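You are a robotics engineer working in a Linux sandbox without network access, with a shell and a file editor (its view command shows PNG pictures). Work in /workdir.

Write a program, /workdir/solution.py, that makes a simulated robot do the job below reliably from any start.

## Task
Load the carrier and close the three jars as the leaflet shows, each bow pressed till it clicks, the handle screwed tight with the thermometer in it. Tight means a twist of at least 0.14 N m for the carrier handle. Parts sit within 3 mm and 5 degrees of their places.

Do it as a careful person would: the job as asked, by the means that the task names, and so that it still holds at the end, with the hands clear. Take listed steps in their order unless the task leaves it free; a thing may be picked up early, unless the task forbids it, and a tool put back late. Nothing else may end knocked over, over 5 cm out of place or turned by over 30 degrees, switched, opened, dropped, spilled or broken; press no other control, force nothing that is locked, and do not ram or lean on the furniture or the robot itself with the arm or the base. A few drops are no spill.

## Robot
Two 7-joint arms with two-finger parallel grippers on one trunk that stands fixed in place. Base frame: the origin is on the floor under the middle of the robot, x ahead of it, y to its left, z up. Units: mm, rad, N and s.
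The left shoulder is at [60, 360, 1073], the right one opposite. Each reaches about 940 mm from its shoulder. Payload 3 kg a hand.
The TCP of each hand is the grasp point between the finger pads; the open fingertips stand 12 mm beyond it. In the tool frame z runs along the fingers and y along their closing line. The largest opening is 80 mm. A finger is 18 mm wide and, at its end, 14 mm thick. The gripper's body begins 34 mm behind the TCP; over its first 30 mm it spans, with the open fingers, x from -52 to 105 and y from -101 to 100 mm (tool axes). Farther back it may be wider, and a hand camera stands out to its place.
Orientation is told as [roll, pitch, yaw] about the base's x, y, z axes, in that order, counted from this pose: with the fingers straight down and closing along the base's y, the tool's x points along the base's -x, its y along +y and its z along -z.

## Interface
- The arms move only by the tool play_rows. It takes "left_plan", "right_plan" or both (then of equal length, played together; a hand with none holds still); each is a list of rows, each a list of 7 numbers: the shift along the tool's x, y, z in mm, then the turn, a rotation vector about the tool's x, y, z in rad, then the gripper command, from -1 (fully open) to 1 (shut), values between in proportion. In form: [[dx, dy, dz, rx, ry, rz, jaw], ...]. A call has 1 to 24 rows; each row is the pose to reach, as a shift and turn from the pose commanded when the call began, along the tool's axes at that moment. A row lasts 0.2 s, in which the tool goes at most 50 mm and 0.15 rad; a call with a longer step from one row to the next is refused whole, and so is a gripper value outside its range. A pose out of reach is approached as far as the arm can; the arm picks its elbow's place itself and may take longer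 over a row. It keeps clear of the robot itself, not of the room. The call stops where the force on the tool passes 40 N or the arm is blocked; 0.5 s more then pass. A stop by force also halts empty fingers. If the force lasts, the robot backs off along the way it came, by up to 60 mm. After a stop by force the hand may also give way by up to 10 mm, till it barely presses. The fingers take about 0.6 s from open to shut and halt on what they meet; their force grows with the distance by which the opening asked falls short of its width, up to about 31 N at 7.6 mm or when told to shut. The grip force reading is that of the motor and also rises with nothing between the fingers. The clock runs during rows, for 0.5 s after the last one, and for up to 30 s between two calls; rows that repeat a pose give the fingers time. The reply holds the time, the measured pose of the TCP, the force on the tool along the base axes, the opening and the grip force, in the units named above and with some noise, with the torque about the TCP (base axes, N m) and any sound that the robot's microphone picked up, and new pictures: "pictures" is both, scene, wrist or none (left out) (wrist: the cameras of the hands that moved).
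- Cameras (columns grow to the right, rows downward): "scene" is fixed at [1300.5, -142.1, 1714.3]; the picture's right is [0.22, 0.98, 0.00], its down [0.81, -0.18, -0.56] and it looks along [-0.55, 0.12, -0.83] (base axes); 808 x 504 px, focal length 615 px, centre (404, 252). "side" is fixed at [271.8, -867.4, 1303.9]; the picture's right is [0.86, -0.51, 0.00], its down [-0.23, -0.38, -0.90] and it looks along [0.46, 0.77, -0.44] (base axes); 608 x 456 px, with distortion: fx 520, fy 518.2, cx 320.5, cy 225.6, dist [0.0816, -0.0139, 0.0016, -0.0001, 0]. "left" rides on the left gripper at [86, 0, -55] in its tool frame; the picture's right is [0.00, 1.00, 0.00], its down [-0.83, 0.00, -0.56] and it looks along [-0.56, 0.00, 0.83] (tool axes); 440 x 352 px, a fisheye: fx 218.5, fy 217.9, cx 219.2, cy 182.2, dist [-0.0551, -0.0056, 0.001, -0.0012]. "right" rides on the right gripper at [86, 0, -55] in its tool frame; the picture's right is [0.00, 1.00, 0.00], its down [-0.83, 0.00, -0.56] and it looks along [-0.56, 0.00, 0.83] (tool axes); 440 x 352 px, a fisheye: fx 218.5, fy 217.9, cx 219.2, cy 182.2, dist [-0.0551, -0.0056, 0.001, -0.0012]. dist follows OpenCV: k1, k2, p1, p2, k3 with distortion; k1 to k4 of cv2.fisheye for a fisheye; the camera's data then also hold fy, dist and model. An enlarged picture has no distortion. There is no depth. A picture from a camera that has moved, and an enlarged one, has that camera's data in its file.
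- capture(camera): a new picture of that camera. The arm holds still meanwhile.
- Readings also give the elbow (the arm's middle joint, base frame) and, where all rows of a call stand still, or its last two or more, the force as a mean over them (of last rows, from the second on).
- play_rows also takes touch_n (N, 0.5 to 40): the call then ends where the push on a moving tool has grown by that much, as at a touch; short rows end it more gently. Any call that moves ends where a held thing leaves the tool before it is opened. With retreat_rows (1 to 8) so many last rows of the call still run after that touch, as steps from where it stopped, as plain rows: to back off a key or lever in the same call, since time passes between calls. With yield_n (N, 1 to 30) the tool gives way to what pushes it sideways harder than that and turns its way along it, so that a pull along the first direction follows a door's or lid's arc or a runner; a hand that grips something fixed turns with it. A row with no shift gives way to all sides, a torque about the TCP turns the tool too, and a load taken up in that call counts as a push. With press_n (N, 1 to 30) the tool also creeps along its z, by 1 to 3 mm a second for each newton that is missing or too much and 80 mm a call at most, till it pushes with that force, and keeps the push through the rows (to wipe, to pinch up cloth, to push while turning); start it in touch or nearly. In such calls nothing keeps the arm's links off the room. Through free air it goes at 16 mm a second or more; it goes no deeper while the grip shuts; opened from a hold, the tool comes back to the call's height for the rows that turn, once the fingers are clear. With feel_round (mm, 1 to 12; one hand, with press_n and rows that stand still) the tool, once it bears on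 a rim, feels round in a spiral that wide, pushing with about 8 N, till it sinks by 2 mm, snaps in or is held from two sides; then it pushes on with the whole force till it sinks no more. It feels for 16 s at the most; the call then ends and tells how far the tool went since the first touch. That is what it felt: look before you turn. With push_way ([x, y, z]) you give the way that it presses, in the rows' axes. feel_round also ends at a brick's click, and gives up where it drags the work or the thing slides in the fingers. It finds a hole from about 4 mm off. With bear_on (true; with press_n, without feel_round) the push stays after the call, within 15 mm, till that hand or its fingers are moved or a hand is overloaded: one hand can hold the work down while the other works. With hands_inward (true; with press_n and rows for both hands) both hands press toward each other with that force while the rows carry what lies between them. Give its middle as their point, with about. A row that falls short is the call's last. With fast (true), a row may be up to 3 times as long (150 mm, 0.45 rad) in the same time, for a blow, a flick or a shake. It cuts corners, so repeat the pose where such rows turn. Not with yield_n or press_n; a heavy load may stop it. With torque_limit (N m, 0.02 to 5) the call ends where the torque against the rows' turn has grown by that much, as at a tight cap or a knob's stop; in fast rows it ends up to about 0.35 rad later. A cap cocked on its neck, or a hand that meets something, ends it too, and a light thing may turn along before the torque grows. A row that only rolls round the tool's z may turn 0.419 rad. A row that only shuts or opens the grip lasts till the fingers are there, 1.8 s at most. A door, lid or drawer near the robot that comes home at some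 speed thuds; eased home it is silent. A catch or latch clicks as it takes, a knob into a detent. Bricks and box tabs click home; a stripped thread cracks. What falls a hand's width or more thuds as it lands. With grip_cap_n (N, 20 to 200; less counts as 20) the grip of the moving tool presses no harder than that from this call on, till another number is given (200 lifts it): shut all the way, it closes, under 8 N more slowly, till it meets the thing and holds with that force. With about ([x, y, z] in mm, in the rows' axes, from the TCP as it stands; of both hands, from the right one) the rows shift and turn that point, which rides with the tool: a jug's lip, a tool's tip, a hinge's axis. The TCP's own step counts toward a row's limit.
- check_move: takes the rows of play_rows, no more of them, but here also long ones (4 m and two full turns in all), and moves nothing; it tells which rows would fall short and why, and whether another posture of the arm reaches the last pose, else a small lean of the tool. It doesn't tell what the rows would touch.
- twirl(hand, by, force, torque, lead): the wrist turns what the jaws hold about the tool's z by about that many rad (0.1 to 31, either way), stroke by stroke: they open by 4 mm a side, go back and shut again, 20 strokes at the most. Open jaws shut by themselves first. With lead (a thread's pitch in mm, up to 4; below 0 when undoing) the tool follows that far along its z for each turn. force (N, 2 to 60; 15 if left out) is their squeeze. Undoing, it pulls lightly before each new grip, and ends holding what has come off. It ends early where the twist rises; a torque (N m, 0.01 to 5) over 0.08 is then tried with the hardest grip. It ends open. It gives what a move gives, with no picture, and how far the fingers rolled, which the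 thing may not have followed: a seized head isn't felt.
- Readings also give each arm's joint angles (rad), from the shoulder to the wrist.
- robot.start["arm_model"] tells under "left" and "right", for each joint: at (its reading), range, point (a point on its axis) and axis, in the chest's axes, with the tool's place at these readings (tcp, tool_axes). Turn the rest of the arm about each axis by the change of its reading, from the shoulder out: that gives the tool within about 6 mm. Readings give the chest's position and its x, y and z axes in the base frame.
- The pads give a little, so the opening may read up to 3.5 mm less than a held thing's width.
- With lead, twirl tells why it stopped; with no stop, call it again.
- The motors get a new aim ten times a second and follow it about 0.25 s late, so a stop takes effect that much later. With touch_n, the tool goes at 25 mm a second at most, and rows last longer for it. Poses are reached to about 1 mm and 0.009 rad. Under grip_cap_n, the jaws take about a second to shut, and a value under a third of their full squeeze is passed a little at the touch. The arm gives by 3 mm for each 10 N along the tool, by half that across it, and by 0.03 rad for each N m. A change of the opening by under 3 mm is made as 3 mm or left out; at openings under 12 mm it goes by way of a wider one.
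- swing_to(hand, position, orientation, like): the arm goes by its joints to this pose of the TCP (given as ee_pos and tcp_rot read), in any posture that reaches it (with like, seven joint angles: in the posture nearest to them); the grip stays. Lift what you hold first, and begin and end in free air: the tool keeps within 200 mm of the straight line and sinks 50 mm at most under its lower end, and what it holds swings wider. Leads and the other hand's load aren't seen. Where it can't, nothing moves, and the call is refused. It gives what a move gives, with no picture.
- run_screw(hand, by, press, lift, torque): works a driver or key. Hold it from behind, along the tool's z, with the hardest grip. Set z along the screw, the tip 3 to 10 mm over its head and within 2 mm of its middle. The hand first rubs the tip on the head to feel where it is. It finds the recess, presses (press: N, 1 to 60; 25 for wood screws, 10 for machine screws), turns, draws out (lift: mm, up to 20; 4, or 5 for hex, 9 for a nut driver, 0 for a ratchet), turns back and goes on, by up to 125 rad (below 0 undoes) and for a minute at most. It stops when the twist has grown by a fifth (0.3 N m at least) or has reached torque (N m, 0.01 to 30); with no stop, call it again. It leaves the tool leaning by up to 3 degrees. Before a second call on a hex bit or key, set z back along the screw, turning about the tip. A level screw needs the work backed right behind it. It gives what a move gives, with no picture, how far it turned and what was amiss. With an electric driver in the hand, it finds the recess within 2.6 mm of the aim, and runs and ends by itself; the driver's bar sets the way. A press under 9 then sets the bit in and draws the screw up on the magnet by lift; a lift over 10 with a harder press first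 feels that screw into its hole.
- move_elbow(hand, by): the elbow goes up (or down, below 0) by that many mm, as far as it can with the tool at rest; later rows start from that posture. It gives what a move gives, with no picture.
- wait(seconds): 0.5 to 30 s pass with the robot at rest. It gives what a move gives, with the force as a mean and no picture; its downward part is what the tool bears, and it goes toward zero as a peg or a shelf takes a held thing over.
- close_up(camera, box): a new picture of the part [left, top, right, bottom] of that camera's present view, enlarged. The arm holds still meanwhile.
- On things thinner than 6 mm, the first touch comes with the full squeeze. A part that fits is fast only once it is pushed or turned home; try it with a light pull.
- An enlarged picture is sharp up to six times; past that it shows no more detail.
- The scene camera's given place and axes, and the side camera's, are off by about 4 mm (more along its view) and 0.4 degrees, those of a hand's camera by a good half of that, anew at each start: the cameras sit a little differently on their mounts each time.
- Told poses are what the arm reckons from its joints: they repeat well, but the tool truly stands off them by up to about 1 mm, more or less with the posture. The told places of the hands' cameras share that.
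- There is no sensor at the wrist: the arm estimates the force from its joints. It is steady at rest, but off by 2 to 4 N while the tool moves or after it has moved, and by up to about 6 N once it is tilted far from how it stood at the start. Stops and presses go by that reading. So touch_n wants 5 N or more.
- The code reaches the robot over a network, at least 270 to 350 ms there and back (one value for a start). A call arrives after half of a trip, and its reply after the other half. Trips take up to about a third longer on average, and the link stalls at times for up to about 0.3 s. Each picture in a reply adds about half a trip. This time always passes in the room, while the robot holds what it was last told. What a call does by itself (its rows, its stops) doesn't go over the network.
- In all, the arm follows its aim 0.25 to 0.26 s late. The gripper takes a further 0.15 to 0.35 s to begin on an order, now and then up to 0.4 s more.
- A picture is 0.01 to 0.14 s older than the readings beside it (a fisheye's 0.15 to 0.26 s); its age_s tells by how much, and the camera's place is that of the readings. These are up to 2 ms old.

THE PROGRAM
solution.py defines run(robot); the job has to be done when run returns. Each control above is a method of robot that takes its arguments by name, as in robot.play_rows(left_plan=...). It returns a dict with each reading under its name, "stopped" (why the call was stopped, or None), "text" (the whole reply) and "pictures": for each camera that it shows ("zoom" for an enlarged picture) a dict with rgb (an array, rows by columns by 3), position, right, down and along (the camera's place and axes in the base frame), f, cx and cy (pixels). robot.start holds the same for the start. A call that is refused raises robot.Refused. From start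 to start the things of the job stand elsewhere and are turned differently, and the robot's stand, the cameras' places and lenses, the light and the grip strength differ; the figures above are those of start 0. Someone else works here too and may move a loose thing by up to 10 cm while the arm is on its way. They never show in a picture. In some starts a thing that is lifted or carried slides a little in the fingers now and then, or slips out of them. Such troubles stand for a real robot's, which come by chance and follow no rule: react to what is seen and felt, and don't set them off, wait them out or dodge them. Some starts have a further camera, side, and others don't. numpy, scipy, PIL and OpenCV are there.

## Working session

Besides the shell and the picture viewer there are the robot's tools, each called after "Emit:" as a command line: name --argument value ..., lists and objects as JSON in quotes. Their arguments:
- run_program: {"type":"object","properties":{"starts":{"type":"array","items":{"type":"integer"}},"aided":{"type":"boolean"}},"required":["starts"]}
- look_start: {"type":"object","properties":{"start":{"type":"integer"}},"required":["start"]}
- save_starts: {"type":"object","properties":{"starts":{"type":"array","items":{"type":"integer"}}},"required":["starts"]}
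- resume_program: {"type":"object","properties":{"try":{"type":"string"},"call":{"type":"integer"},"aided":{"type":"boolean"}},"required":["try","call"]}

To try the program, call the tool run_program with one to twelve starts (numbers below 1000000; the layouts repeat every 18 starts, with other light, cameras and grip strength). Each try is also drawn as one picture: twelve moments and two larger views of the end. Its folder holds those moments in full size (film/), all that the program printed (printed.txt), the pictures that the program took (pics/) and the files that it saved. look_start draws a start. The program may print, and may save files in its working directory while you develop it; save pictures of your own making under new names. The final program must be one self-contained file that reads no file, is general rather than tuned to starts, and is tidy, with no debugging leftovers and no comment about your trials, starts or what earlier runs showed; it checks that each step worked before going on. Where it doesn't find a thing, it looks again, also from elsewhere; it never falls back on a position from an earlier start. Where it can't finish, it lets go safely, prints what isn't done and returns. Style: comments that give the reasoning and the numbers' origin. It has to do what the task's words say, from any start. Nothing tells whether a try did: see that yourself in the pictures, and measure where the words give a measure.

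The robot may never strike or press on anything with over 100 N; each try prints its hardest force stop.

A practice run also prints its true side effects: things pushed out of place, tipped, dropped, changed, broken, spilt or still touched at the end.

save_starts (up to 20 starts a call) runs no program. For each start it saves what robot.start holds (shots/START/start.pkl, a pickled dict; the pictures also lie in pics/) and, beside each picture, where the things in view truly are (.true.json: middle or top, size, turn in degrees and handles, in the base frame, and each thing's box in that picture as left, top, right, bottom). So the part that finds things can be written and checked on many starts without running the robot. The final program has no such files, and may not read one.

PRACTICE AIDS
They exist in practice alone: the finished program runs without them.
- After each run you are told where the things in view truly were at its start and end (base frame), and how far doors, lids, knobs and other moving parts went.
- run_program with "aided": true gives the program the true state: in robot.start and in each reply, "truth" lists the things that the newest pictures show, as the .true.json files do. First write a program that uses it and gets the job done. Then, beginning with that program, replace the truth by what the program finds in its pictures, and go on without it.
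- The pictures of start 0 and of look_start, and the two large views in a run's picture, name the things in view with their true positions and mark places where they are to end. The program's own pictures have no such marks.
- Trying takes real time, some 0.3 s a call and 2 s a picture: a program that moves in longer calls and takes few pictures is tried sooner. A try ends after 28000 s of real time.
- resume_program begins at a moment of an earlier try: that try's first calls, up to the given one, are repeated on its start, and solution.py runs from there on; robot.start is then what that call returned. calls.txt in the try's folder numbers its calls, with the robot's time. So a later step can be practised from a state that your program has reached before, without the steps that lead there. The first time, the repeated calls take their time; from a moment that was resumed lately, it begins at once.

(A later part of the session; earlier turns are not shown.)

View /tmp/m.png

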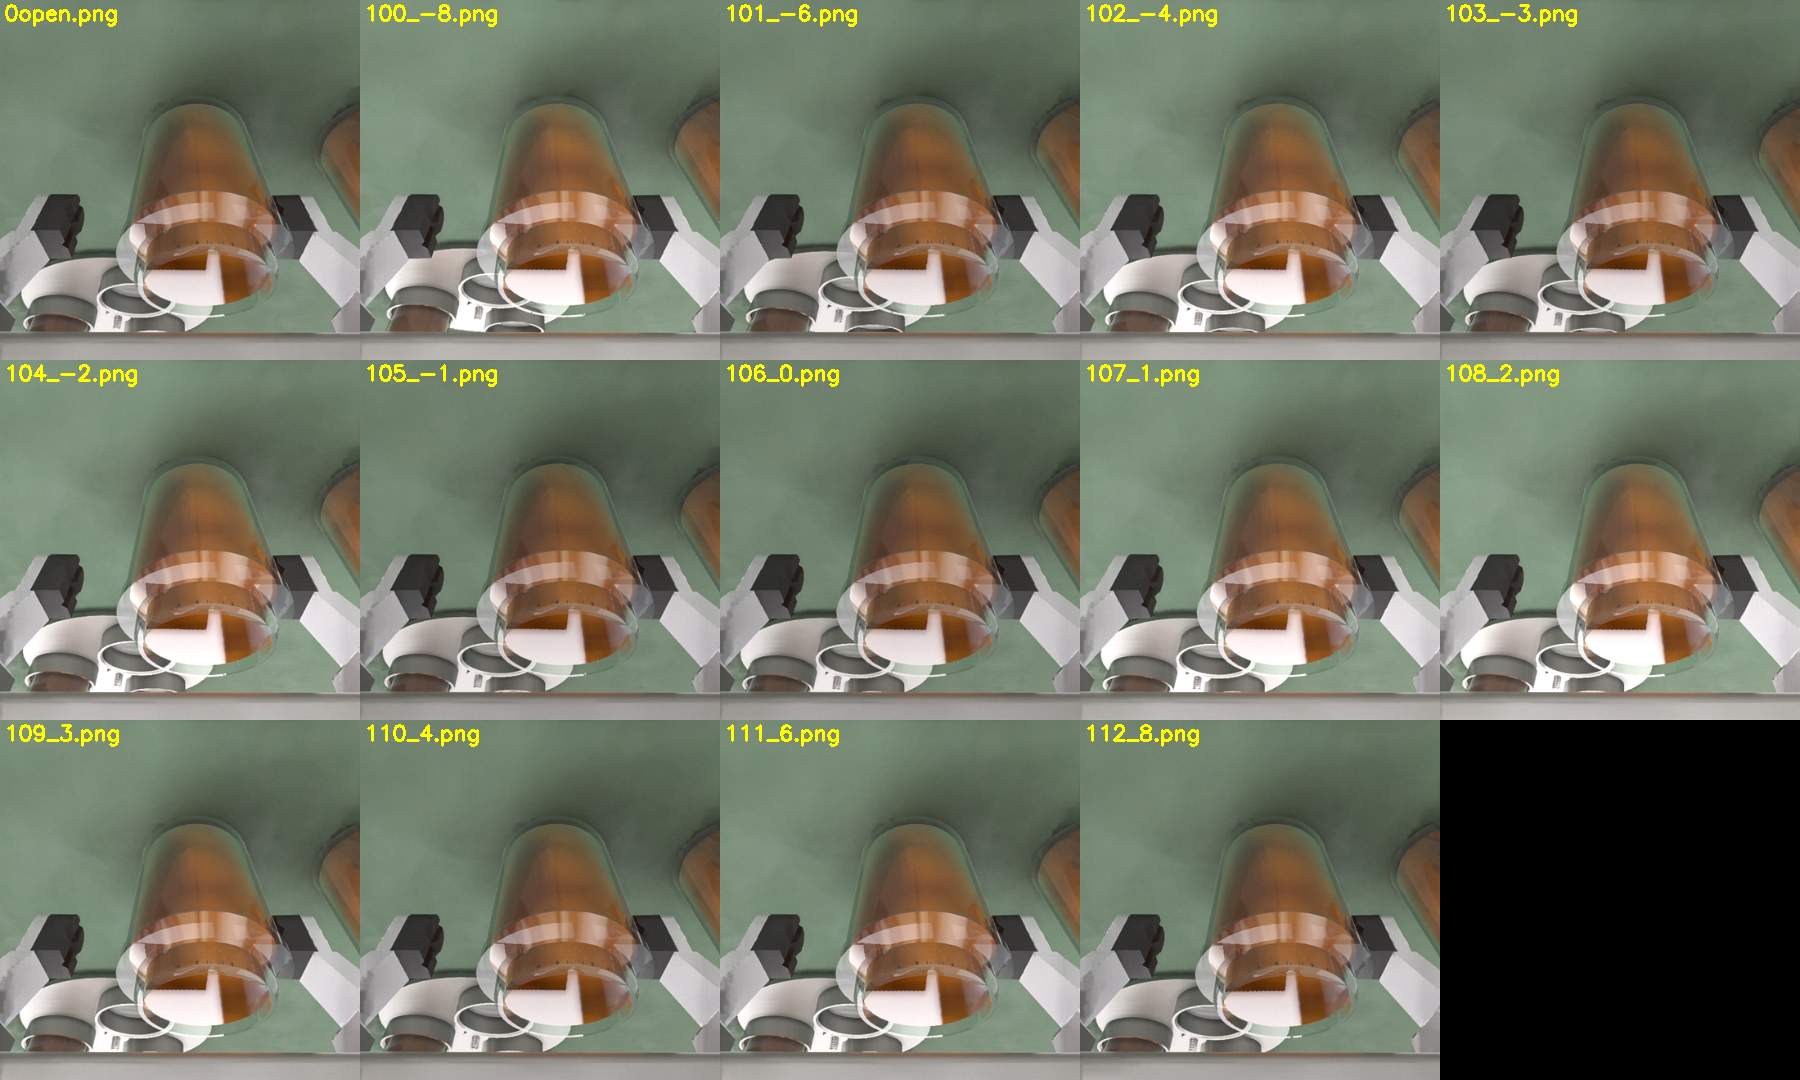

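```bash
cd /workdir && md5sum solution.py /tmp/final_v39.py && wc -l solution.py && ls && ls src tools && ls -d tries/* 2>/dev/null | tail -20
```

```text
8f329883887339c9bc0a4d9477b729e4  solution.py
8f329883887339c9bc0a4d9477b729e4  /tmp/final_v39.py
1886 solution.py
__pycache__
dev
pics
runs
shots
solution.py
src
start0
tools
src:
p1_geom.py
p2_shapes.py
p3_vision.py
p4_world.py
p5_arm.py
p6_grasps.py
p7_job.py
p8_steps.py

tools:
asl.py
at.sh
build.sh
ed.py
false.py
feas.py
fit.py
lay.py
lg.sh
lost.py
mont.py
ov.py
rank.py
reach.py
sim.py
slips.py
state.py
sum.sh
tr.sh
vis.py
wide.py
```

```bash
cd /workdir && cat src/p7_job.py
```

```text
# ---------------------------------------------------------------- looking and planning

MATCH = 0.45        # the least share of an outline that has to show in a close picture
GOOD_MATCH = 0.75   # with this share no other pose needs to be tried
LANE = PLATE + 25   # loose things keep so far from the carrier's middle, which leaves room to take them later
HOVER = 100         # a hand this far back from its grasp has the part in the middle of its picture


class Cell:
    """Both arms and what they know: finding things, and choosing how to take them and where to put them."""

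    def __init__(self, robot):
        self.link, self.world = Link(robot), World()
        self.arms = [Arm(self.link, self.world, name) for name in ("left", "right")]
        self.lane = None        # the stretch along which the carrier is to slide
        self.failed = []        # tool poses at which a pick went wrong

    def other(self, arm):
        return self.arms[arm is self.arms[0]]

    def use(self, arm):
        """The hands don't keep clear of each other, so one waits at its own side while the other works."""
        self.other(arm).park()
        return arm

    def overview(self, x, y, z):
        """A picture straight down from there, 64 degrees wide. The camera goes ahead of the hand,
        and the hand leans out by 24 degrees, so that the fingers stay at the picture's edge."""
        arm = self.use(self.arms[int(y < 0)])
        eye = np.array([np.clip(x, 600, 850), np.clip(y, -520, 520), z])
        outward = arm.side * max(0, arm.side * heading(eye - arm.shoulder))     # spares the last joint
        R = turn(outward * UP) @ turn(-24 * DEG * EY) @ turn(np.pi * UP) @ DOWN
        goal = Pose(eye - R @ CAMERA.p, R)
        arm.glide(arm.aim.at_least(goal.p[2]), goal)
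        return arm, arm.snap([119, 42, 319, 242])

    def survey(self, shift=0):
        """Eight overlapping pictures that take in all that the arms can reach, each with its arm."""
        return [self.overview(x - shift, side * (y + shift), 1150 - shift)
                for side in (1, -1) for x, y in ((650, 150), (850, 150), (850, 450), (650, 450))]

    def explore(self):
        """Find the carrier, use it to set the cameras right, and then find the rest in the same pictures."""
        for arm in self.arms:
            arm.lens = Pose()
        shots = self.survey()
        views = [view for _, view in shots]
        self.world.find_furniture(views)
        self.world.find_part(views, CARRIER, LYING[CARRIER])
        for arm in self.arms[::-1]:
            self.calibrate(arm)
        for arm, view in shots:
            view.camera = view.camera @ arm.lens
        self.world.find_furniture(views)
        for shape, ways in LYING.items():
            self.world.find_part(views, shape, ways[:1])
        if self.world.lacks(BOARD):
            self.find(BOARD)

    def find(self, shape, near=None):
        """Look for a part that isn't known: from three places over where it was, then all over the table.
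        Fallen parts are easily mistaken, so that search waits till there are pictures of everything."""
        views = []
        for shift in ((0, 0), (-70, 70), (70, -70)) if near is not None else ():
            views.append(self.overview(*(near[:2] + shift), 1080)[1])
            if self.world.find_part(views[-1:], shape, LYING[shape][:1]):
                return
        for shift in (0, 50):
            all_views = views + [view for _, view in self.survey(shift)]
            if any(self.world.find_part(all_views, shape, ways[shape]) for ways in (LYING, ASLANT) if shape in ways):
                return

    def lose(self, thing):
        """Forget where the thing was, and look for it. What stands in the carrier has moved with it."""
        known = self.world.things
        self.world.things = [other for other in known if thing not in (other, other.base)]
        try:
            self.find(thing.shape, thing.middle)
        finally:
            if thing.shape is CARRIER:
                for found in self.world.all(CARRIER):
                    thing.put(CARRIER.spun_like(found.pose, thing.pose.R), None)
                self.world.things = known

    def find_strays(self):
        while self.world.astray:
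            self.lose(self.world.astray.pop())

    def lookout(self, arm, point, yaw):
        """A pose with the point on the camera's axis, 210 mm off, as near this yaw as the arm can."""
        outward = turn(heading(point - arm.shoulder) * UP)
        for lean, off in sorted(grid([0, 15, 30, 45], range(-90, 91, 15)).tolist(), key=lambda o: o[0] + abs(o[1])):
            R = outward @ turn(-lean * DEG * EY) @ turn((yaw + off) * DEG * UP) @ DOWN
            pose = Pose(point - R @ CAMERA((0, 0, 210)), R)
            lift = max(0, arm.travel_height([pose], arm.span()) - pose.p[2])
            if lift < 40 and arm.reaches(pose.raised(lift)):
                return pose.raised(lift)
        raise Trouble(f"the {arm.name} camera can't get near enough")

    def visit(self, thing):
        """Bring the nearer camera close to the thing; gives its arm."""
        arm = self.use(self.arms[int(thing.middle[1] < 0)])
        arm.travel(self.lookout(arm, thing.middle, 0))
        return arm

    def calibrate(self, arm):
        """The camera sits up to about 6 mm off its told place. Seen from three sides, the carrier has
        to come out at one place, level and on the table; least squares give the camera's shift and turn."""
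        for _ in range(3):
            rows, sights = [], 0
            carrier = self.the(CARRIER)
            for yaw in (0, -90, -180):
                self.use(arm).travel(self.lookout(arm, carrier.middle, yaw * arm.side))
                view, fit_from = self.gaze(arm, carrier)
                fit = fit_from(carrier.pose, (5, 5, 4, 1, 1, 3))
                if fit.match < MATCH:
                    break
                R, lever = view.camera.R, np.cross(np.eye(3), view.camera.local(fit.pose.p))
                lean = shortest_turn(UP, fit.pose.R[:, 2])
                # Unknowns: shift, turn, the carrier's place. A fit is good to 0.4 mm and 0.2 degrees.
                rows += [np.column_stack([-R, R @ lever, np.eye(3), fit.pose.p]) / 0.4,
                         np.column_stack([0 * R, -R, 0 * R, lean])[:2] / (0.2 * DEG)]
                sights += 1
            if sights < 3:
                self.lose(carrier)
                continue
            # What is known beforehand: the mount to 3 mm and a quarter of a degree, the table to 0.5 mm.
            weights = np.array([1 / 3] * 3 + [4 / DEG] * 3 + [0, 0, 2])
            priors = np.column_stack([np.eye(9), TABLE * np.eye(9)[8]]) * weights[:, None]
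            system = np.vstack(rows + [priors])
            x = np.linalg.lstsq(system[:, :9], system[:, 9], rcond=None)[0]
            if np.abs(system[:, :9] @ x - system[:, 9]).max() < 4:
                arm.lens = arm.lens @ Pose(x[:3], turn(x[3:6]))
                carrier.put(Pose(x[6:], turn(heading(fit.pose.R[:, 0]) * UP)), None)
                return
        raise Trouble(f"the {arm.name} camera's pictures of the carrier don't agree")

    def loose(self, shape):
        """The parts of this kind that lie about; it looks for them if none is known."""
        if all(thing.base for thing in self.world.all(shape)):
            self.find(shape)
        things = [thing for thing in self.world.all(shape) if not thing.base]
        if not things:
            raise Trouble(f"no {shape.name} is to be seen")
        return things

    def the(self, shape):
        return self.loose(shape)[0]

    def gaze(self, arm, thing):
        """Take a close picture. Gives it, and a function that fits the thing in it near a pose."""
        shape, middle = thing.shape, thing.middle
        view = arm.look(middle + (thing.skin - middle) * (1 + 8 / shape.radius))
        screens = self.world.screens(but=thing) + arm.screens(True) + self.other(arm).screens(False)
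        pivot = thing.base.grasp.spot if thing.base in self.arms else shape.middle

        def fit_from(pose, loose):
            fit = track(view, shape, pose, np.multiply(loose, [1] * 5 + [shape.symmetry != ROUND]), pivot, screens)
            # A jar's bare flange shows up to two thirds of a ring's outline.
            on_flange = any(np.linalg.norm(fit.pose.p - jar.pose(FLANGE)) < 5 for jar in self.world.all(JAR))
            return Fit(pose) if shape is RING and on_flange and fit.match < 0.72 else fit

        return view, fit_from

    def sight(self, arm, thing, loose, looser):
        """Correct the thing's pose by a close picture; tells whether it showed there.
        A looser fit has more ways to match by chance, so it has to do clearly better."""
        fit_from = self.gaze(arm, thing)[1]
        fit = fit_from(thing.pose, loose)
        if fit.match < GOOD_MATCH:
            other = fit_from(thing.pose, looser)
            fit = other if other.match > max(fit.match, MATCH) + 0.12 else fit
        if fit.match >= MATCH:
            thing.put(fit.pose, thing.base)
        return fit.match >= MATCH

    def sight_lying(self, arm, thing):
        """The same for a thing that lies about, most likely flat. If it doesn't show, it is searched for."""
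        view, fit_from = self.gaze(arm, thing)

        def resting(pose):
            return [fit_from(rest, at_rest(thing.shape, rest)) for rest in self.world.rests(thing, pose)]

        fits = resting(thing.pose)
        if all(fit.match < GOOD_MATCH for fit in fits):
            anyhow = fit_from(thing.pose, ANYHOW)
            sunk = max(0, TABLE - anyhow.pose(thing.shape.skin)[:, 2].min())
            fits += resting(anyhow.pose) + [Fit(anyhow.pose.raised(sunk), anyhow.match - 0.12)]
            if thing.shape is LID:      # glass looks much the same either way up
                flipped = thing.pose.turned(np.pi * EX, thing.middle)
                fits += [Fit(fit.pose, fit.match - 0.04) for fit in resting(flipped)]
            # From above, a bow on its feet looks like one on its hump; from here it doesn't.
            for rival in self.world.sightings([view], thing.shape, LYING[thing.shape], thing)[:2]:
                fits += [Fit(fit.pose, fit.match - 0.12) for fit in resting(rival)]
        fit = max(fits, key=lambda fit: fit.match)
        if fit.match >= MATCH:
            thing.put(fit.pose, None)
        else:
            self.world.refute(thing)
            self.find_strays()
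        return fit.match >= MATCH

    def sight_held(self, arm, thing):
        """See how the thing lies in the hand that holds it. If the picture doesn't tell, the grasp does."""
        across = np.abs(thing.offset.R)
        loose = np.concatenate([IN_HAND[:3] @ across, IN_HAND[3:] @ across])
        loose[:3] += thing.base is not arm      # the two arms' readings differ by about a millimetre
        self.sight(arm, thing, loose, 2.5 * loose)

    def sight_carrier(self, arm):
        carrier = self.the(CARRIER)
        if not self.sight(arm, carrier, (3, 3, 0.7, 0, 0, 2), (8, 8, 0.7, 0, 0, 12)):
            self.world.astray.append(carrier)
            raise Trouble("the carrier isn't where it was")
        return carrier

    def choose(self, thing, allowed=lambda arm, tool: True):
        """The best way to pick the thing up, as (cost, arm, grasp, tool pose), or None.
        Costs count in degrees of lean; a further grip that the grasp leads to outweighs any lean."""
        options, wire = [], thing.pose(thing.shape.wire)
        for spin, grasp in itertools.product(thing.shape.spins, GRASPS[thing.shape]):
            tool = thing.pose @ spin @ grasp.pose
            # On a part that lies a little aslant, the pads stay level; a ring's wall easily turns into line.
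            if 2 * DEG < abs(tool.R[2, 1]) < (25 if thing.shape is RING else 12) * DEG:
                closing = tool.R[:, 1]
                tool = tool.turned(shortest_turn(closing, closing * (1, 1, 0)), (thing.pose @ spin)(grasp.spot))
            if lean_of(tool) < 55 * DEG:
                cost = 200 * grasp.role + grasp.cost + lean_of(tool) / DEG
                cost += 150 * sum(apart(tool.p, bad.p) < 15 and angle_between(tool.R, bad.R) < 0.3
                                  for bad in self.failed)
                for arm in self.arms:
                    if all(map(arm.reaches, (tool, tool.raised(HOVER), drawn_back(tool, HOVER)))):
                        effort = 0.05 * arm.stretch(tool) + max(0, arm.stretch(tool) - 700) + 2 * abs(arm.twist(tool))
                        effort += 4 * angle_between(tool.R, arm.aim.R) + 0.02 * apart(tool.p, arm.aim.p)
                        # 6 mm of room round the hand are better than the 2 that will do.
                        options += [(cost + effort, 6, arm, grasp, tool), (cost + effort + 40, 2, arm, grasp, tool)]
        for cost, margin, arm, grasp, tool in sorted(options, key=lambda option: option[0]):
            # The hand comes straight down, and must not land on the thing itself.
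            if hidden(wire, tool.p - 1e4 * UP, [(tool, solid) for solid in fingers(grasp.opening) + PALM], 1).any():
                continue
            lift = max(0, grasp.gap - arm.room(tool, grasp.opening, margin, [thing]))
            if lift <= grasp.play and allowed(arm, tool):
                return cost, arm, grasp, tool.raised(lift)
        return None

    def free_places(self, but):
        """Places well on the table, and how far each lies from the nearest thing or the carrier's lane."""
        places = grid(np.arange(560.0, 900, 20), np.arange(-680.0, 681, 20), [TABLE])
        places = places[self.world.inland(places) > 70]
        skins = np.vstack([thing.skin[:, :2] for thing in self.world.others([but])])
        free = cKDTree(skins).query(places[:, :2])[0]
        if self.lane:
            free = np.minimum(free, from_stretch(places, *self.lane) - LANE)
        return places, free

    def laying(self, arm):
        """The hand's pose with the load on the table, in the nearest way of lying that isn't upside down.
        Where the hand can't lean that far, the load topples the rest of the way."""
        thing, held, options = arm.load, arm.pose, []
        rests = [lying.rests[-1] for lying in LYING[thing.shape] if lying.rests[-1][2, 2] > -0.5]
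        for spin, rest in itertools.product(thing.shape.spins, rests):
            tilt = shortest_turn((thing.pose @ spin).R @ rest[2], UP)
            for share in np.linspace(1, 0, 16):
                tool = held.turned(share * tilt, thing.middle)
                tool = tool.raised(TABLE - (tool @ thing.offset)(thing.shape.skin)[:, 2].min())
                if share == 0 or lean_of(tool) < 55 * DEG and arm.hull(tool, arm.span(), 0)[0][:, 2].min() > TABLE - 2:
                    options.append(((1.5 - share) * np.linalg.norm(tilt), tool))
                    break
        return min(options, key=lambda option: option[0])[1]

    def resting_pose(self, arm):
        """The tool pose that puts the load down on a free spot, from where it is easy to take."""
        thing, held = arm.load, self.laying(arm)
        places, free = self.free_places(thing)
        stretch = from_point(places, arm.shoulder)
        merit = np.minimum(free, 130) - 0.05 * from_point(places, thing.middle) - np.maximum(stretch - 740, 0)
        places = [places[i] for i in np.argsort(-merit) if free[i] > thing.shape.radius]
        offset, middle, found = thing.offset, (held @ thing.offset)(thing.shape.middle), []
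        for place, angle in itertools.product(places, (0, 45, -45, 90, -90, 135, -135, 180)):
            tool = held.turned(angle * DEG * UP, middle).moved((place - middle) * (1, 1, 0))
            if arm.reaches(tool) and arm.reaches(tool.raised(HOVER)):
                lift = max(0, 0.3 - arm.room(tool, arm.grasp.opening, 6, [thing]))
                if lift < 10:
                    found.append(tool.raised(lift))
                    thing.put(tool @ offset, None)
                    choice = self.choose(thing)
                    easy = not self.world.rests(thing, thing.pose) or choice and choice[2].role != MOVE
                    thing.base, thing.offset = arm, offset
                    if easy or len(found) == 60:
                        return found[-1 if easy else 0]
        if not found:
            raise Trouble(f"there is no room to put the {thing.shape.name} down")
        return found[0]

    def facing(self, arm, shape):
        """A hand's orientation at a handover. The hands lean away from each other, with their cameras
        hanging down on the outside: they stand at a right angle, but face to face to turn a lid over."""
        return turn(-arm.side * (90 if shape is LID else 45) * DEG * EX) @ arm.home.R

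    def meeting(self, giver):
        """The giver's pose for a handover over free table."""
        taker, thing = self.other(giver), giver.load
        R = self.facing(giver, thing.shape)
        places, free = self.free_places(thing)
        # A part that falls may bounce 100 mm, which should take it neither off the table nor among the jars.
        off_carrier = from_point(places, self.the(CARRIER).middle)
        safety = np.minimum(self.world.inland(places), 150) + np.minimum(off_carrier, 250) + np.minimum(free, 100)
        for place in places[np.argsort(0.2 * np.abs(places[:, 1]) + 0.1 * places[:, 0] - safety)]:
            give = Pose(place, R)
            grasp, take = self.taking(taker, give @ thing.offset, thing.shape)
            if giver.reaches(give.raised(150)) and taker.reaches(take.raised(150)):
                # Both hands keep clear of things as they draw back; from there, the empty one travels.
                lifts = [arm.low_height(pose, 80) - pose.p[2] for arm, tool in ((giver, give), (taker, take))
                         for pose in (tool, drawn_back(tool, 30), drawn_back(tool))]
                lift = max(*lifts, taker.travel_height([drawn_back(take)], grasp.opening) - drawn_back(take).p[2])
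                if giver.reaches(give.raised(lift)) and taker.reaches(take.raised(lift)):
                    return give.raised(lift)
        raise Trouble("the hands can't meet")

    def taking(self, taker, pose, shape):
        """The grasp and tool pose for taking a part that is held out at this pose."""
        R = self.facing(taker, shape)
        if shape is LID:        # the fingers of the two hands go crosswise
            R = R @ turn(-taker.side * 90 * DEG * UP)
        options = [(grasp, pose @ spin @ grasp.pose)
                   for spin in shape.spins for grasp in GRASPS[shape] if grasp.role == PLACE]
        return min(options, key=lambda option: angle_between(option[1].R, R))

    def placing(self, arm, seat_pose):
        """The seat's pose, spun so that the arm can best put its load there."""
        options = []
        for spin in arm.load.shape.spins:
            tool = seat_pose @ spin @ arm.load.offset.inv()
            if arm.reaches(tool) and arm.reaches(tool.raised(HOVER)):
                cost = arm.stretch(tool) / 30 + abs(arm.twist(tool))
                options.append((cost + 0.5 * angle_between(tool.R, arm.aim.R), spin, tool))
        for _, spin, tool in sorted(options, key=lambda option: option[0]):
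            if arm.room(tool, arm.grasp.opening, 2, [arm.load]) > -12 * (arm.load.shape is RING):   # see drop_ring
                return spin
        raise Trouble(f"the {arm.name} hand can't get to the {arm.load.shape.name}'s place")
```

```bash
cd /workdir && cat src/p8_steps.py
```

```text
# ---------------------------------------------------------------- the job


class Job(Cell):
    def __init__(self, robot):
        super().__init__(robot)
        self.seats = seats()

    def run(self):
        for arm in self.arms:
            arm.park()
        self.persist(lambda: self.explore() or True)
        for count in range(len(self.seats)):
            self.persist(lambda: self.mount(self.seats[:count + 1]))

    def persist(self, step):
        """Repeat the step till it tells that it is through, and start anew from a safe state after each trouble."""
        troubles, shaken = 0, False
        for _ in range(40):
            try:
                if shaken:
                    self.recover()
                    shaken = False
                if step():
                    return
            except Trouble as trouble:
                troubles, shaken = troubles + 1, True
                print(f"again: {trouble}")
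                if troubles == 8:
                    break
        raise Trouble("a step fails again and again")

    def recover(self):
        """Get both hands up from the table, and look for what has gone astray."""
        for arm in self.arms:
            arm.travel(arm.aim)
        self.find_strays()

    def holder(self):
        return next((arm for arm in self.arms if arm.load), None)

    # -- taking and putting down

    def pick(self, things, allowed=lambda arm, tool: True):
        """Grip the one of these things that is easiest to take. Gives the arm, or None if it only got nearer."""
        choices = [(choice, thing) for thing in things if (choice := self.choose(thing, allowed))]
        if not choices:
            thing = things[0]
            if self.sight_lying(self.visit(thing), thing) and not self.choose(thing, allowed):
                self.make_room(thing, allowed)
            return None
        (_, arm, grasp, tool), thing = min(choices, key=lambda c: c[0][0])
        self.use(arm).travel(drawn_back(tool, HOVER))
        arm.open(grasp.opening)
        choice = self.sight_lying(arm, thing) and self.choose(thing, allowed)
        if not choice or choice[1] is not arm:
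            return None
        _, _, grasp, tool = choice
        arm.open(grasp.opening)
        arm.travel(tool)
        try:
            # Quickly while only the fingers are among the things, and slowly for the last 12 mm.
            touched = arm.feel(tool.raised(12), 8, 10) or arm.feel(tool, 8, 3)
            if touched and arm.pose.p[2] > tool.p[2] + 2.5:
                raise Trouble(f"the {arm.name} hand met something over the {thing.shape.name}")
            self.centre_on(arm, thing)
            arm.grip(thing, grasp)
        except Trouble:
            self.failed.append(tool)
            raise
        return arm

    def centre_on(self, arm, thing):
        """A last look before the grip, as someone may have moved the thing while the hand came down.
        From so near less of its outline matches, but at an empty place under 0.3 does."""
        fit = self.gaze(arm, thing)[1](thing.pose, np.minimum(at_rest(thing.shape, thing.pose), 2))
        shift = (fit.pose(thing.pose.local(arm.aim.p)) - arm.aim.p) * (1, 1, 0)
        if fit.match < 0.35 or np.linalg.norm(shift) > 4:
            self.world.refute(thing)
            raise Trouble(f"the {thing.shape.name} isn't between the fingers")
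        if fit.match >= MATCH:
            thing.put(fit.pose, None)
            if np.linalg.norm(shift) > 1.5:
                arm.feel(arm.aim.moved(shift), 8, 2)

    def make_room(self, thing, allowed):
        """Take away what is in the hand's way: a loose part, or a jar in the carrier that has no lid yet."""
        known = self.world.things
        near = sorted((other for other in self.world.parts() if other is not thing
                       and (not other.base or other.shape is JAR and len(self.pile(other)) < 3)),
                      key=lambda other: apart(other.middle, thing.middle))[:4]
        for others in (list(some) for count in (1, 2, 4) for some in itertools.combinations(near, count)):
            riders = [seat.thing for other in others for seat in self.pile(other)]
            self.world.things = self.world.others(others + riders)
            helps = self.choose(thing, allowed)
            self.world.things = known
            for other in others if helps else ():
                for seat in self.pile(other):
                    seat.thing.put(seat.thing.pose, None if seat.thing is other else other)
                    seat.thing = None
            if helps and any(map(self.choose, others)):
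                arm = self.pick(others)
                return arm and self.put_aside(arm)
        raise Trouble(f"there is no way to take the {thing.shape.name}")

    def pile(self, thing):
        """For a jar in the carrier, its seat and the filled ones over it."""
        return [seat for seat in self.seats if thing.base and seat.thing and apart(seat.thing.middle, thing.middle) < 1]

    def put_aside(self, arm):
        arm.carry(arm.aim)
        thing, tool = arm.load, self.resting_pose(arm)
        arm.carry(tool)
        if not arm.feel(tool.raised(12), 8, 10):
            arm.feel(tool, 6, 2)
        arm.release()
        arm.travel(arm.aim)
        if not self.world.rests(thing, thing.pose):
            self.lose(thing)

    def hand_over(self, giver):
        taker, thing = self.other(giver), giver.load
        giver.carry(self.meeting(giver))
        grasp, tool = self.taking(taker, thing.pose, thing.shape)
        taker.open(grasp.opening)
        taker.travel(drawn_back(tool))
        try:
            self.sight_held(taker, thing)
            grasp, tool = self.taking(taker, thing.pose, thing.shape)
            taker.settle(drawn_back(tool, 25))
            if taker.feel(tool, 8, 4):
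                raise Trouble(f"the {taker.name} hand met something at the handover")
            taker.grip(thing, grasp)
            giver.release(opening=min(80, giver.grasp.opening + 10))
        finally:
            spare = giver if taker.load else taker
            spare.withdraw()
            spare.park()

    # -- the carrier

    def handy(self, carrier_pose, spare):
        """Whether both arms reach all cups with upright hands (795 mm from a shoulder), with so much to spare."""
        return all(apart(cup, arm.shoulder) < 795 - spare for cup in carrier_pose(CUPS) for arm in self.arms)

    def fetch_carrier(self, carrier):
        """Take the next step towards sliding the carrier to where both arms can work on it."""
        start = carrier.pose.p
        options = []
        goals = grid(np.arange(600.0, 760, 10), np.arange(-120.0, 121, 10), [start[2]])
        others = [thing for thing in self.world.things if thing is not carrier and not thing.base]
        for goal in goals[self.world.inland(goals) > PLATE + 25]:
            if self.handy(Pose(goal, carrier.pose.R), 15):
                gaps = [(from_stretch(thing.skin, start, goal).min(), thing) for thing in others]
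                blockers = [thing for gap, thing in gaps if gap < LANE and thing.shape in GRASPS]
                squeeze = max([PLATE + 15 - gap for gap, thing in gaps if thing.shape not in GRASPS] + [0])
                options.append((apart(start, goal) + 100 * len(blockers) + 100 * squeeze, goal, blockers))
        if not options:
            raise Trouble("there is no place for the carrier that both arms reach")
        _, goal, blockers = min(options, key=lambda option: option[0])
        self.lane = (start, goal)

        def can_slide(arm, tool):
            way = arm.way(tool, tool.moved(goal - start), 15)
            moving = [thing for thing in self.world.things if carrier in (thing, thing.base)]
            return arm.reaches(way[-1]) and all(arm.room(pose, 20, 8, moving) > 1 for pose in way)

        if blockers:
            self.pick(blockers)
        elif arm := self.pick([carrier], can_slide):
            try:
                arm.feel(arm.aim.moved((goal - carrier.pose.p) * (1, 1, 0)), 15, 5)
            finally:
                arm.release()
                carrier.put(Pose((*carrier.pose.p[:2], TABLE), turn(heading(carrier.pose.R[:, 0]) * UP)), None)
            arm.travel(self.lookout(arm, carrier.middle, 0))
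            self.sight_carrier(arm)

    # -- the leaflet's steps

    def mount(self, wanted):
        """Take the next step towards filling these seats, in their order; tells whether all are filled."""
        seat = next((seat for seat in wanted if not seat.thing), None)
        if not seat:
            return True
        arm, carrier = self.holder(), self.the(CARRIER)
        # The carrier is slid by an empty cup, so that has to be done before the last jar goes in.
        if seat.shape is JAR and not self.handy(carrier.pose, 5):
            return self.put_aside(arm) if arm else self.fetch_carrier(carrier)
        self.lane = None
        if not arm:
            for idle in self.arms:
                idle.straighten()
            self.take_next(seat.shape)
        elif arm.load.shape is HANDLE and np.linalg.norm(arm.load.pose.p - carrier.pose(seat.pose.p)) < 9:
            self.screw(arm, seat)
        elif arm.grasp.role == MOVE or arm.load.shape is not seat.shape or arm.tries == 2:
            self.put_aside(arm)
        elif arm.grasp.role == GIVE:
            self.hand_over(arm)
        else:
            self.put_on(arm, seat)
        return False

    def take_next(self, shape):
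        """Pick up a part of this kind. Any that lies on or at the carrier comes first, unless it sits right after all.
        Of those, jars come last, as one may be due to make room for the others."""
        things, middle = self.loose(shape), self.the(CARRIER).middle
        aboard = [thing for thing in self.world.parts()
                  if not thing.base and from_point(thing.skin, middle).min() < PLATE + 5]
        if not aboard:
            return self.pick(things)
        thing = min(aboard, key=lambda thing: thing.shape is JAR)
        arm = self.visit(thing)
        if self.sight_lying(arm, thing) and not self.sits(arm, thing) and not self.line_up(arm, thing):
            self.pick([thing])

    def line_up(self, arm, thing):
        """A ring that has caught on a jar's neck is as wide as the flange under it: a pinch across both,
        from the side to which it hangs, lines it up, and it drops. Tells whether this was such a ring."""
        for seat in self.seats:
            seated = self.the(CARRIER).pose @ seat.pose
            # One that hangs over the flange's edge would rather be flipped off by the pinch.
            if (thing.shape is seat.shape is RING and np.linalg.norm(thing.pose.p - seated.p) < 12
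                    and (apart(thing.pose.p, seated.p) < 5 or not self.choose(thing))):
                hangs = heading(thing.pose((0, 0, 26)) - seated.p)
                tool = min((Pose(seated.p + 4 * UP, turn((hangs + side * np.pi / 2) * UP) @ DOWN) for side in (-1, 1)),
                           key=lambda tool: abs(arm.twist(tool)))
                arm.open(78)
                arm.travel(tool)
                if not arm.feel(tool, 8, 4):
                    arm.open(0)
                    arm.open(78)
                self.check(arm, thing, seated)
                return True
        return False

    def put_on(self, arm, seat):
        thing, carrier = arm.load, self.the(CARRIER)
        arm.tries, seat.fastened = arm.tries + 1, False
        place = seat.pose @ self.placing(arm, carrier.pose @ seat.pose)

        def goal():
            return carrier.pose @ place @ thing.offset.inv()

        arm.carry(goal().raised(seat.entry + 20))
        self.sight_carrier(arm)
        self.sight_held(arm, thing)
        tool = goal()
        if not arm.reaches(tool):
            raise Trouble("the carrier has moved out of reach")
        arm.glide(tool.raised(max(arm.aim.p[2] - tool.p[2], seat.entry + 20)))
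        if arm.feel(tool.raised(seat.entry + 8), 8, 10):
            raise Trouble(f"the {thing.shape.name} met something over its place")
        arm.settle(tool.raised(seat.entry + 4))
        if seat.shape is HANDLE:
            return self.insert(arm, tool.raised(THREAD), seat.entry - THREAD)
        if seat.shape is RING:
            self.drop_ring(arm, tool)
        elif seat.shape is BOW:
            self.press_bow(arm, tool)
            seat.fastened = True
        else:
            self.insert(arm, tool, seat.entry)
        arm.release(opening=12 if seat.shape is RING else None)
        self.check(arm, thing, carrier.pose @ place)

    def insert(self, arm, tool, entry):
        """Lower the load till it bears on something. If that is the rim of its hole, feel round for the hole."""
        rim = tool.p[2] + min(entry / 2, 7)
        arm.feel(tool.raised(-5), 6, 2)
        if arm.pose.p[2] > rim:
            arm.follow([arm.aim] * 3, press_n=8, feel_round=4)
            arm.glide(arm.aim.raised(0.5))
            arm.feel(arm.aim.raised(tool.p[2] - 5 - arm.aim.p[2]), 6, 2)
        if arm.pose.p[2] > rim:
            raise Trouble(f"the {arm.load.shape.name} doesn't go in")

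    def drop_ring(self, arm, tool):
        """The finger inside the ring can't pass the jar's mouth, so the ring is let go just over it."""
        arm.settle(tool.raised(0.8 - arm.room(tool, arm.span(), 2, [arm.load])))

    def press_bow(self, arm, tool):
        """Press in steps till the hooks click under the jar's flange; a catch takes 25 N at the most."""
        arm.feel(tool, 6, 2)
        for _ in range(16):
            if "snap" in self.link.readings["text"]:
                break
            if arm.reading("wrist_force")[2] > 32:
                raise Trouble("the bow doesn't click")
            arm.follow([arm.aim.raised(-1.5)])
        else:
            raise Trouble("the bow doesn't click")
        arm.follow([arm.aim.raised(arm.pose.p[2] - arm.aim.p[2])])      # the arm has given way: unload it

    def screw(self, arm, seat):
        """Run the handle down its thread (1.25 mm a turn), then tighten it."""
        handle, grasp = arm.load, arm.grasp
        try:
            for _ in range(4):
                reply = self.link.call("twirl", hand=arm.name, by=12, force=25, torque=0.2, lead=1.25)
                arm.aim, arm.opening = arm.pose, round(arm.reading("gripper_width"))
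                if reply["stopped"]:
                    break
        finally:
            arm.release()       # or the next rise would lift the carrier
        # The strokes may have dragged the carrier a little, and left the wrist anywhere in its range.
        arm.travel(arm.aim.raised(40))
        seated = self.sight_carrier(arm).pose @ seat.pose
        handle.put(seated, None)
        tool = min((seated @ spin @ grasp.pose for spin in HANDLE.spins), key=lambda tool: abs(arm.twist(tool)))
        arm.travel(tool)
        if arm.feel(tool, 8, 5):
            raise Trouble("the hand met something over the handle")
        seat.fastened = self.tighten(arm, grasp)
        self.check(arm, handle, seated)

    def tighten(self, arm, grasp):
        """One stroke, with a push that keeps the carrier from turning along. Tells whether the twist stood clear of
        both the 0.14 N m asked for and the reading's noise (0.1): it stopped the stroke, or showed on letting go."""
        try:
            arm.open(0)
            stroke = [arm.aim @ Pose(R=turn(0.03 * k * UP)) for k in range(1, 21)]
            stopped = arm.follow(stroke, press_n=10, torque_limit=0.4)
            twist, held = arm.reading("torque")[2], abs(arm.reading("gripper_width") - grasp.width) < 3.5
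        finally:
            arm.open(grasp.opening)
        return held and (stopped or twist - arm.reading("torque")[2] > 0.3)

    def check(self, arm, thing, seated):
        arm.travel(arm.aim.raised(60))
        thing.put(seated, None)
        if not (self.sight(arm, thing, (1.5, 1.5, 1, 1, 1, 2), ANYHOW) and self.sits(arm, thing)):
            raise Trouble(f"the {thing.shape.name} doesn't sit right")

    def sits(self, arm, thing):
        """Count the part, just sighted, as mounted if it sits within the 3 mm and 5 degrees asked for,
        less the pictures' own error. A part that has fallen into another empty seat will do there."""
        shape, carrier = thing.shape, self.sight_carrier(arm)
        for seat in self.seats:
            if seat.shape is shape and not seat.thing and (seat.fastened or shape not in (BOW, HANDLE)):
                seated = carrier.pose @ seat.pose
                miss = max(np.linalg.norm(thing.middle - seated(shape.middle)) / 2.5,
                           shape.askew(thing.pose, seated) / (4 * DEG))
                # Pulling at a fastened part would lift what it holds, so that stays even if it is a little off.
                if miss < (3 if seat.fastened else 1):
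                    if miss > 1.2:
                        print(f"not right: the {shape.name} is fastened, but sits off its place")
                    seat.thing = thing
                    thing.put(seated, carrier)
                    for rider in self.world.things:     # a ring that has come along on a jar needs a look of its own
                        if rider.base is thing:
                            rider.put(rider.pose, None)
                    return True
        return False

    def stand_down(self):
        """Put down what is still held, and take the hands away."""
        def unload():
            if arm := self.holder():
                self.put_aside(arm)

        for step in (self.recover, unload, *(arm.park for arm in self.arms)):
            try:
                step()
            except Trouble as trouble:
                print(f"while letting go: {trouble}")


def run(robot):
    job = Job(robot)
    try:
        job.run()
    except Exception as trouble:        # whatever it was, the hands still have to let go
        print(f"stopped: {trouble}")
    job.stand_down()
    undone = [seat.shape.name for seat in job.seats if not seat.thing]
    print("not done: " + ", ".join(undone) if undone else "done")
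```

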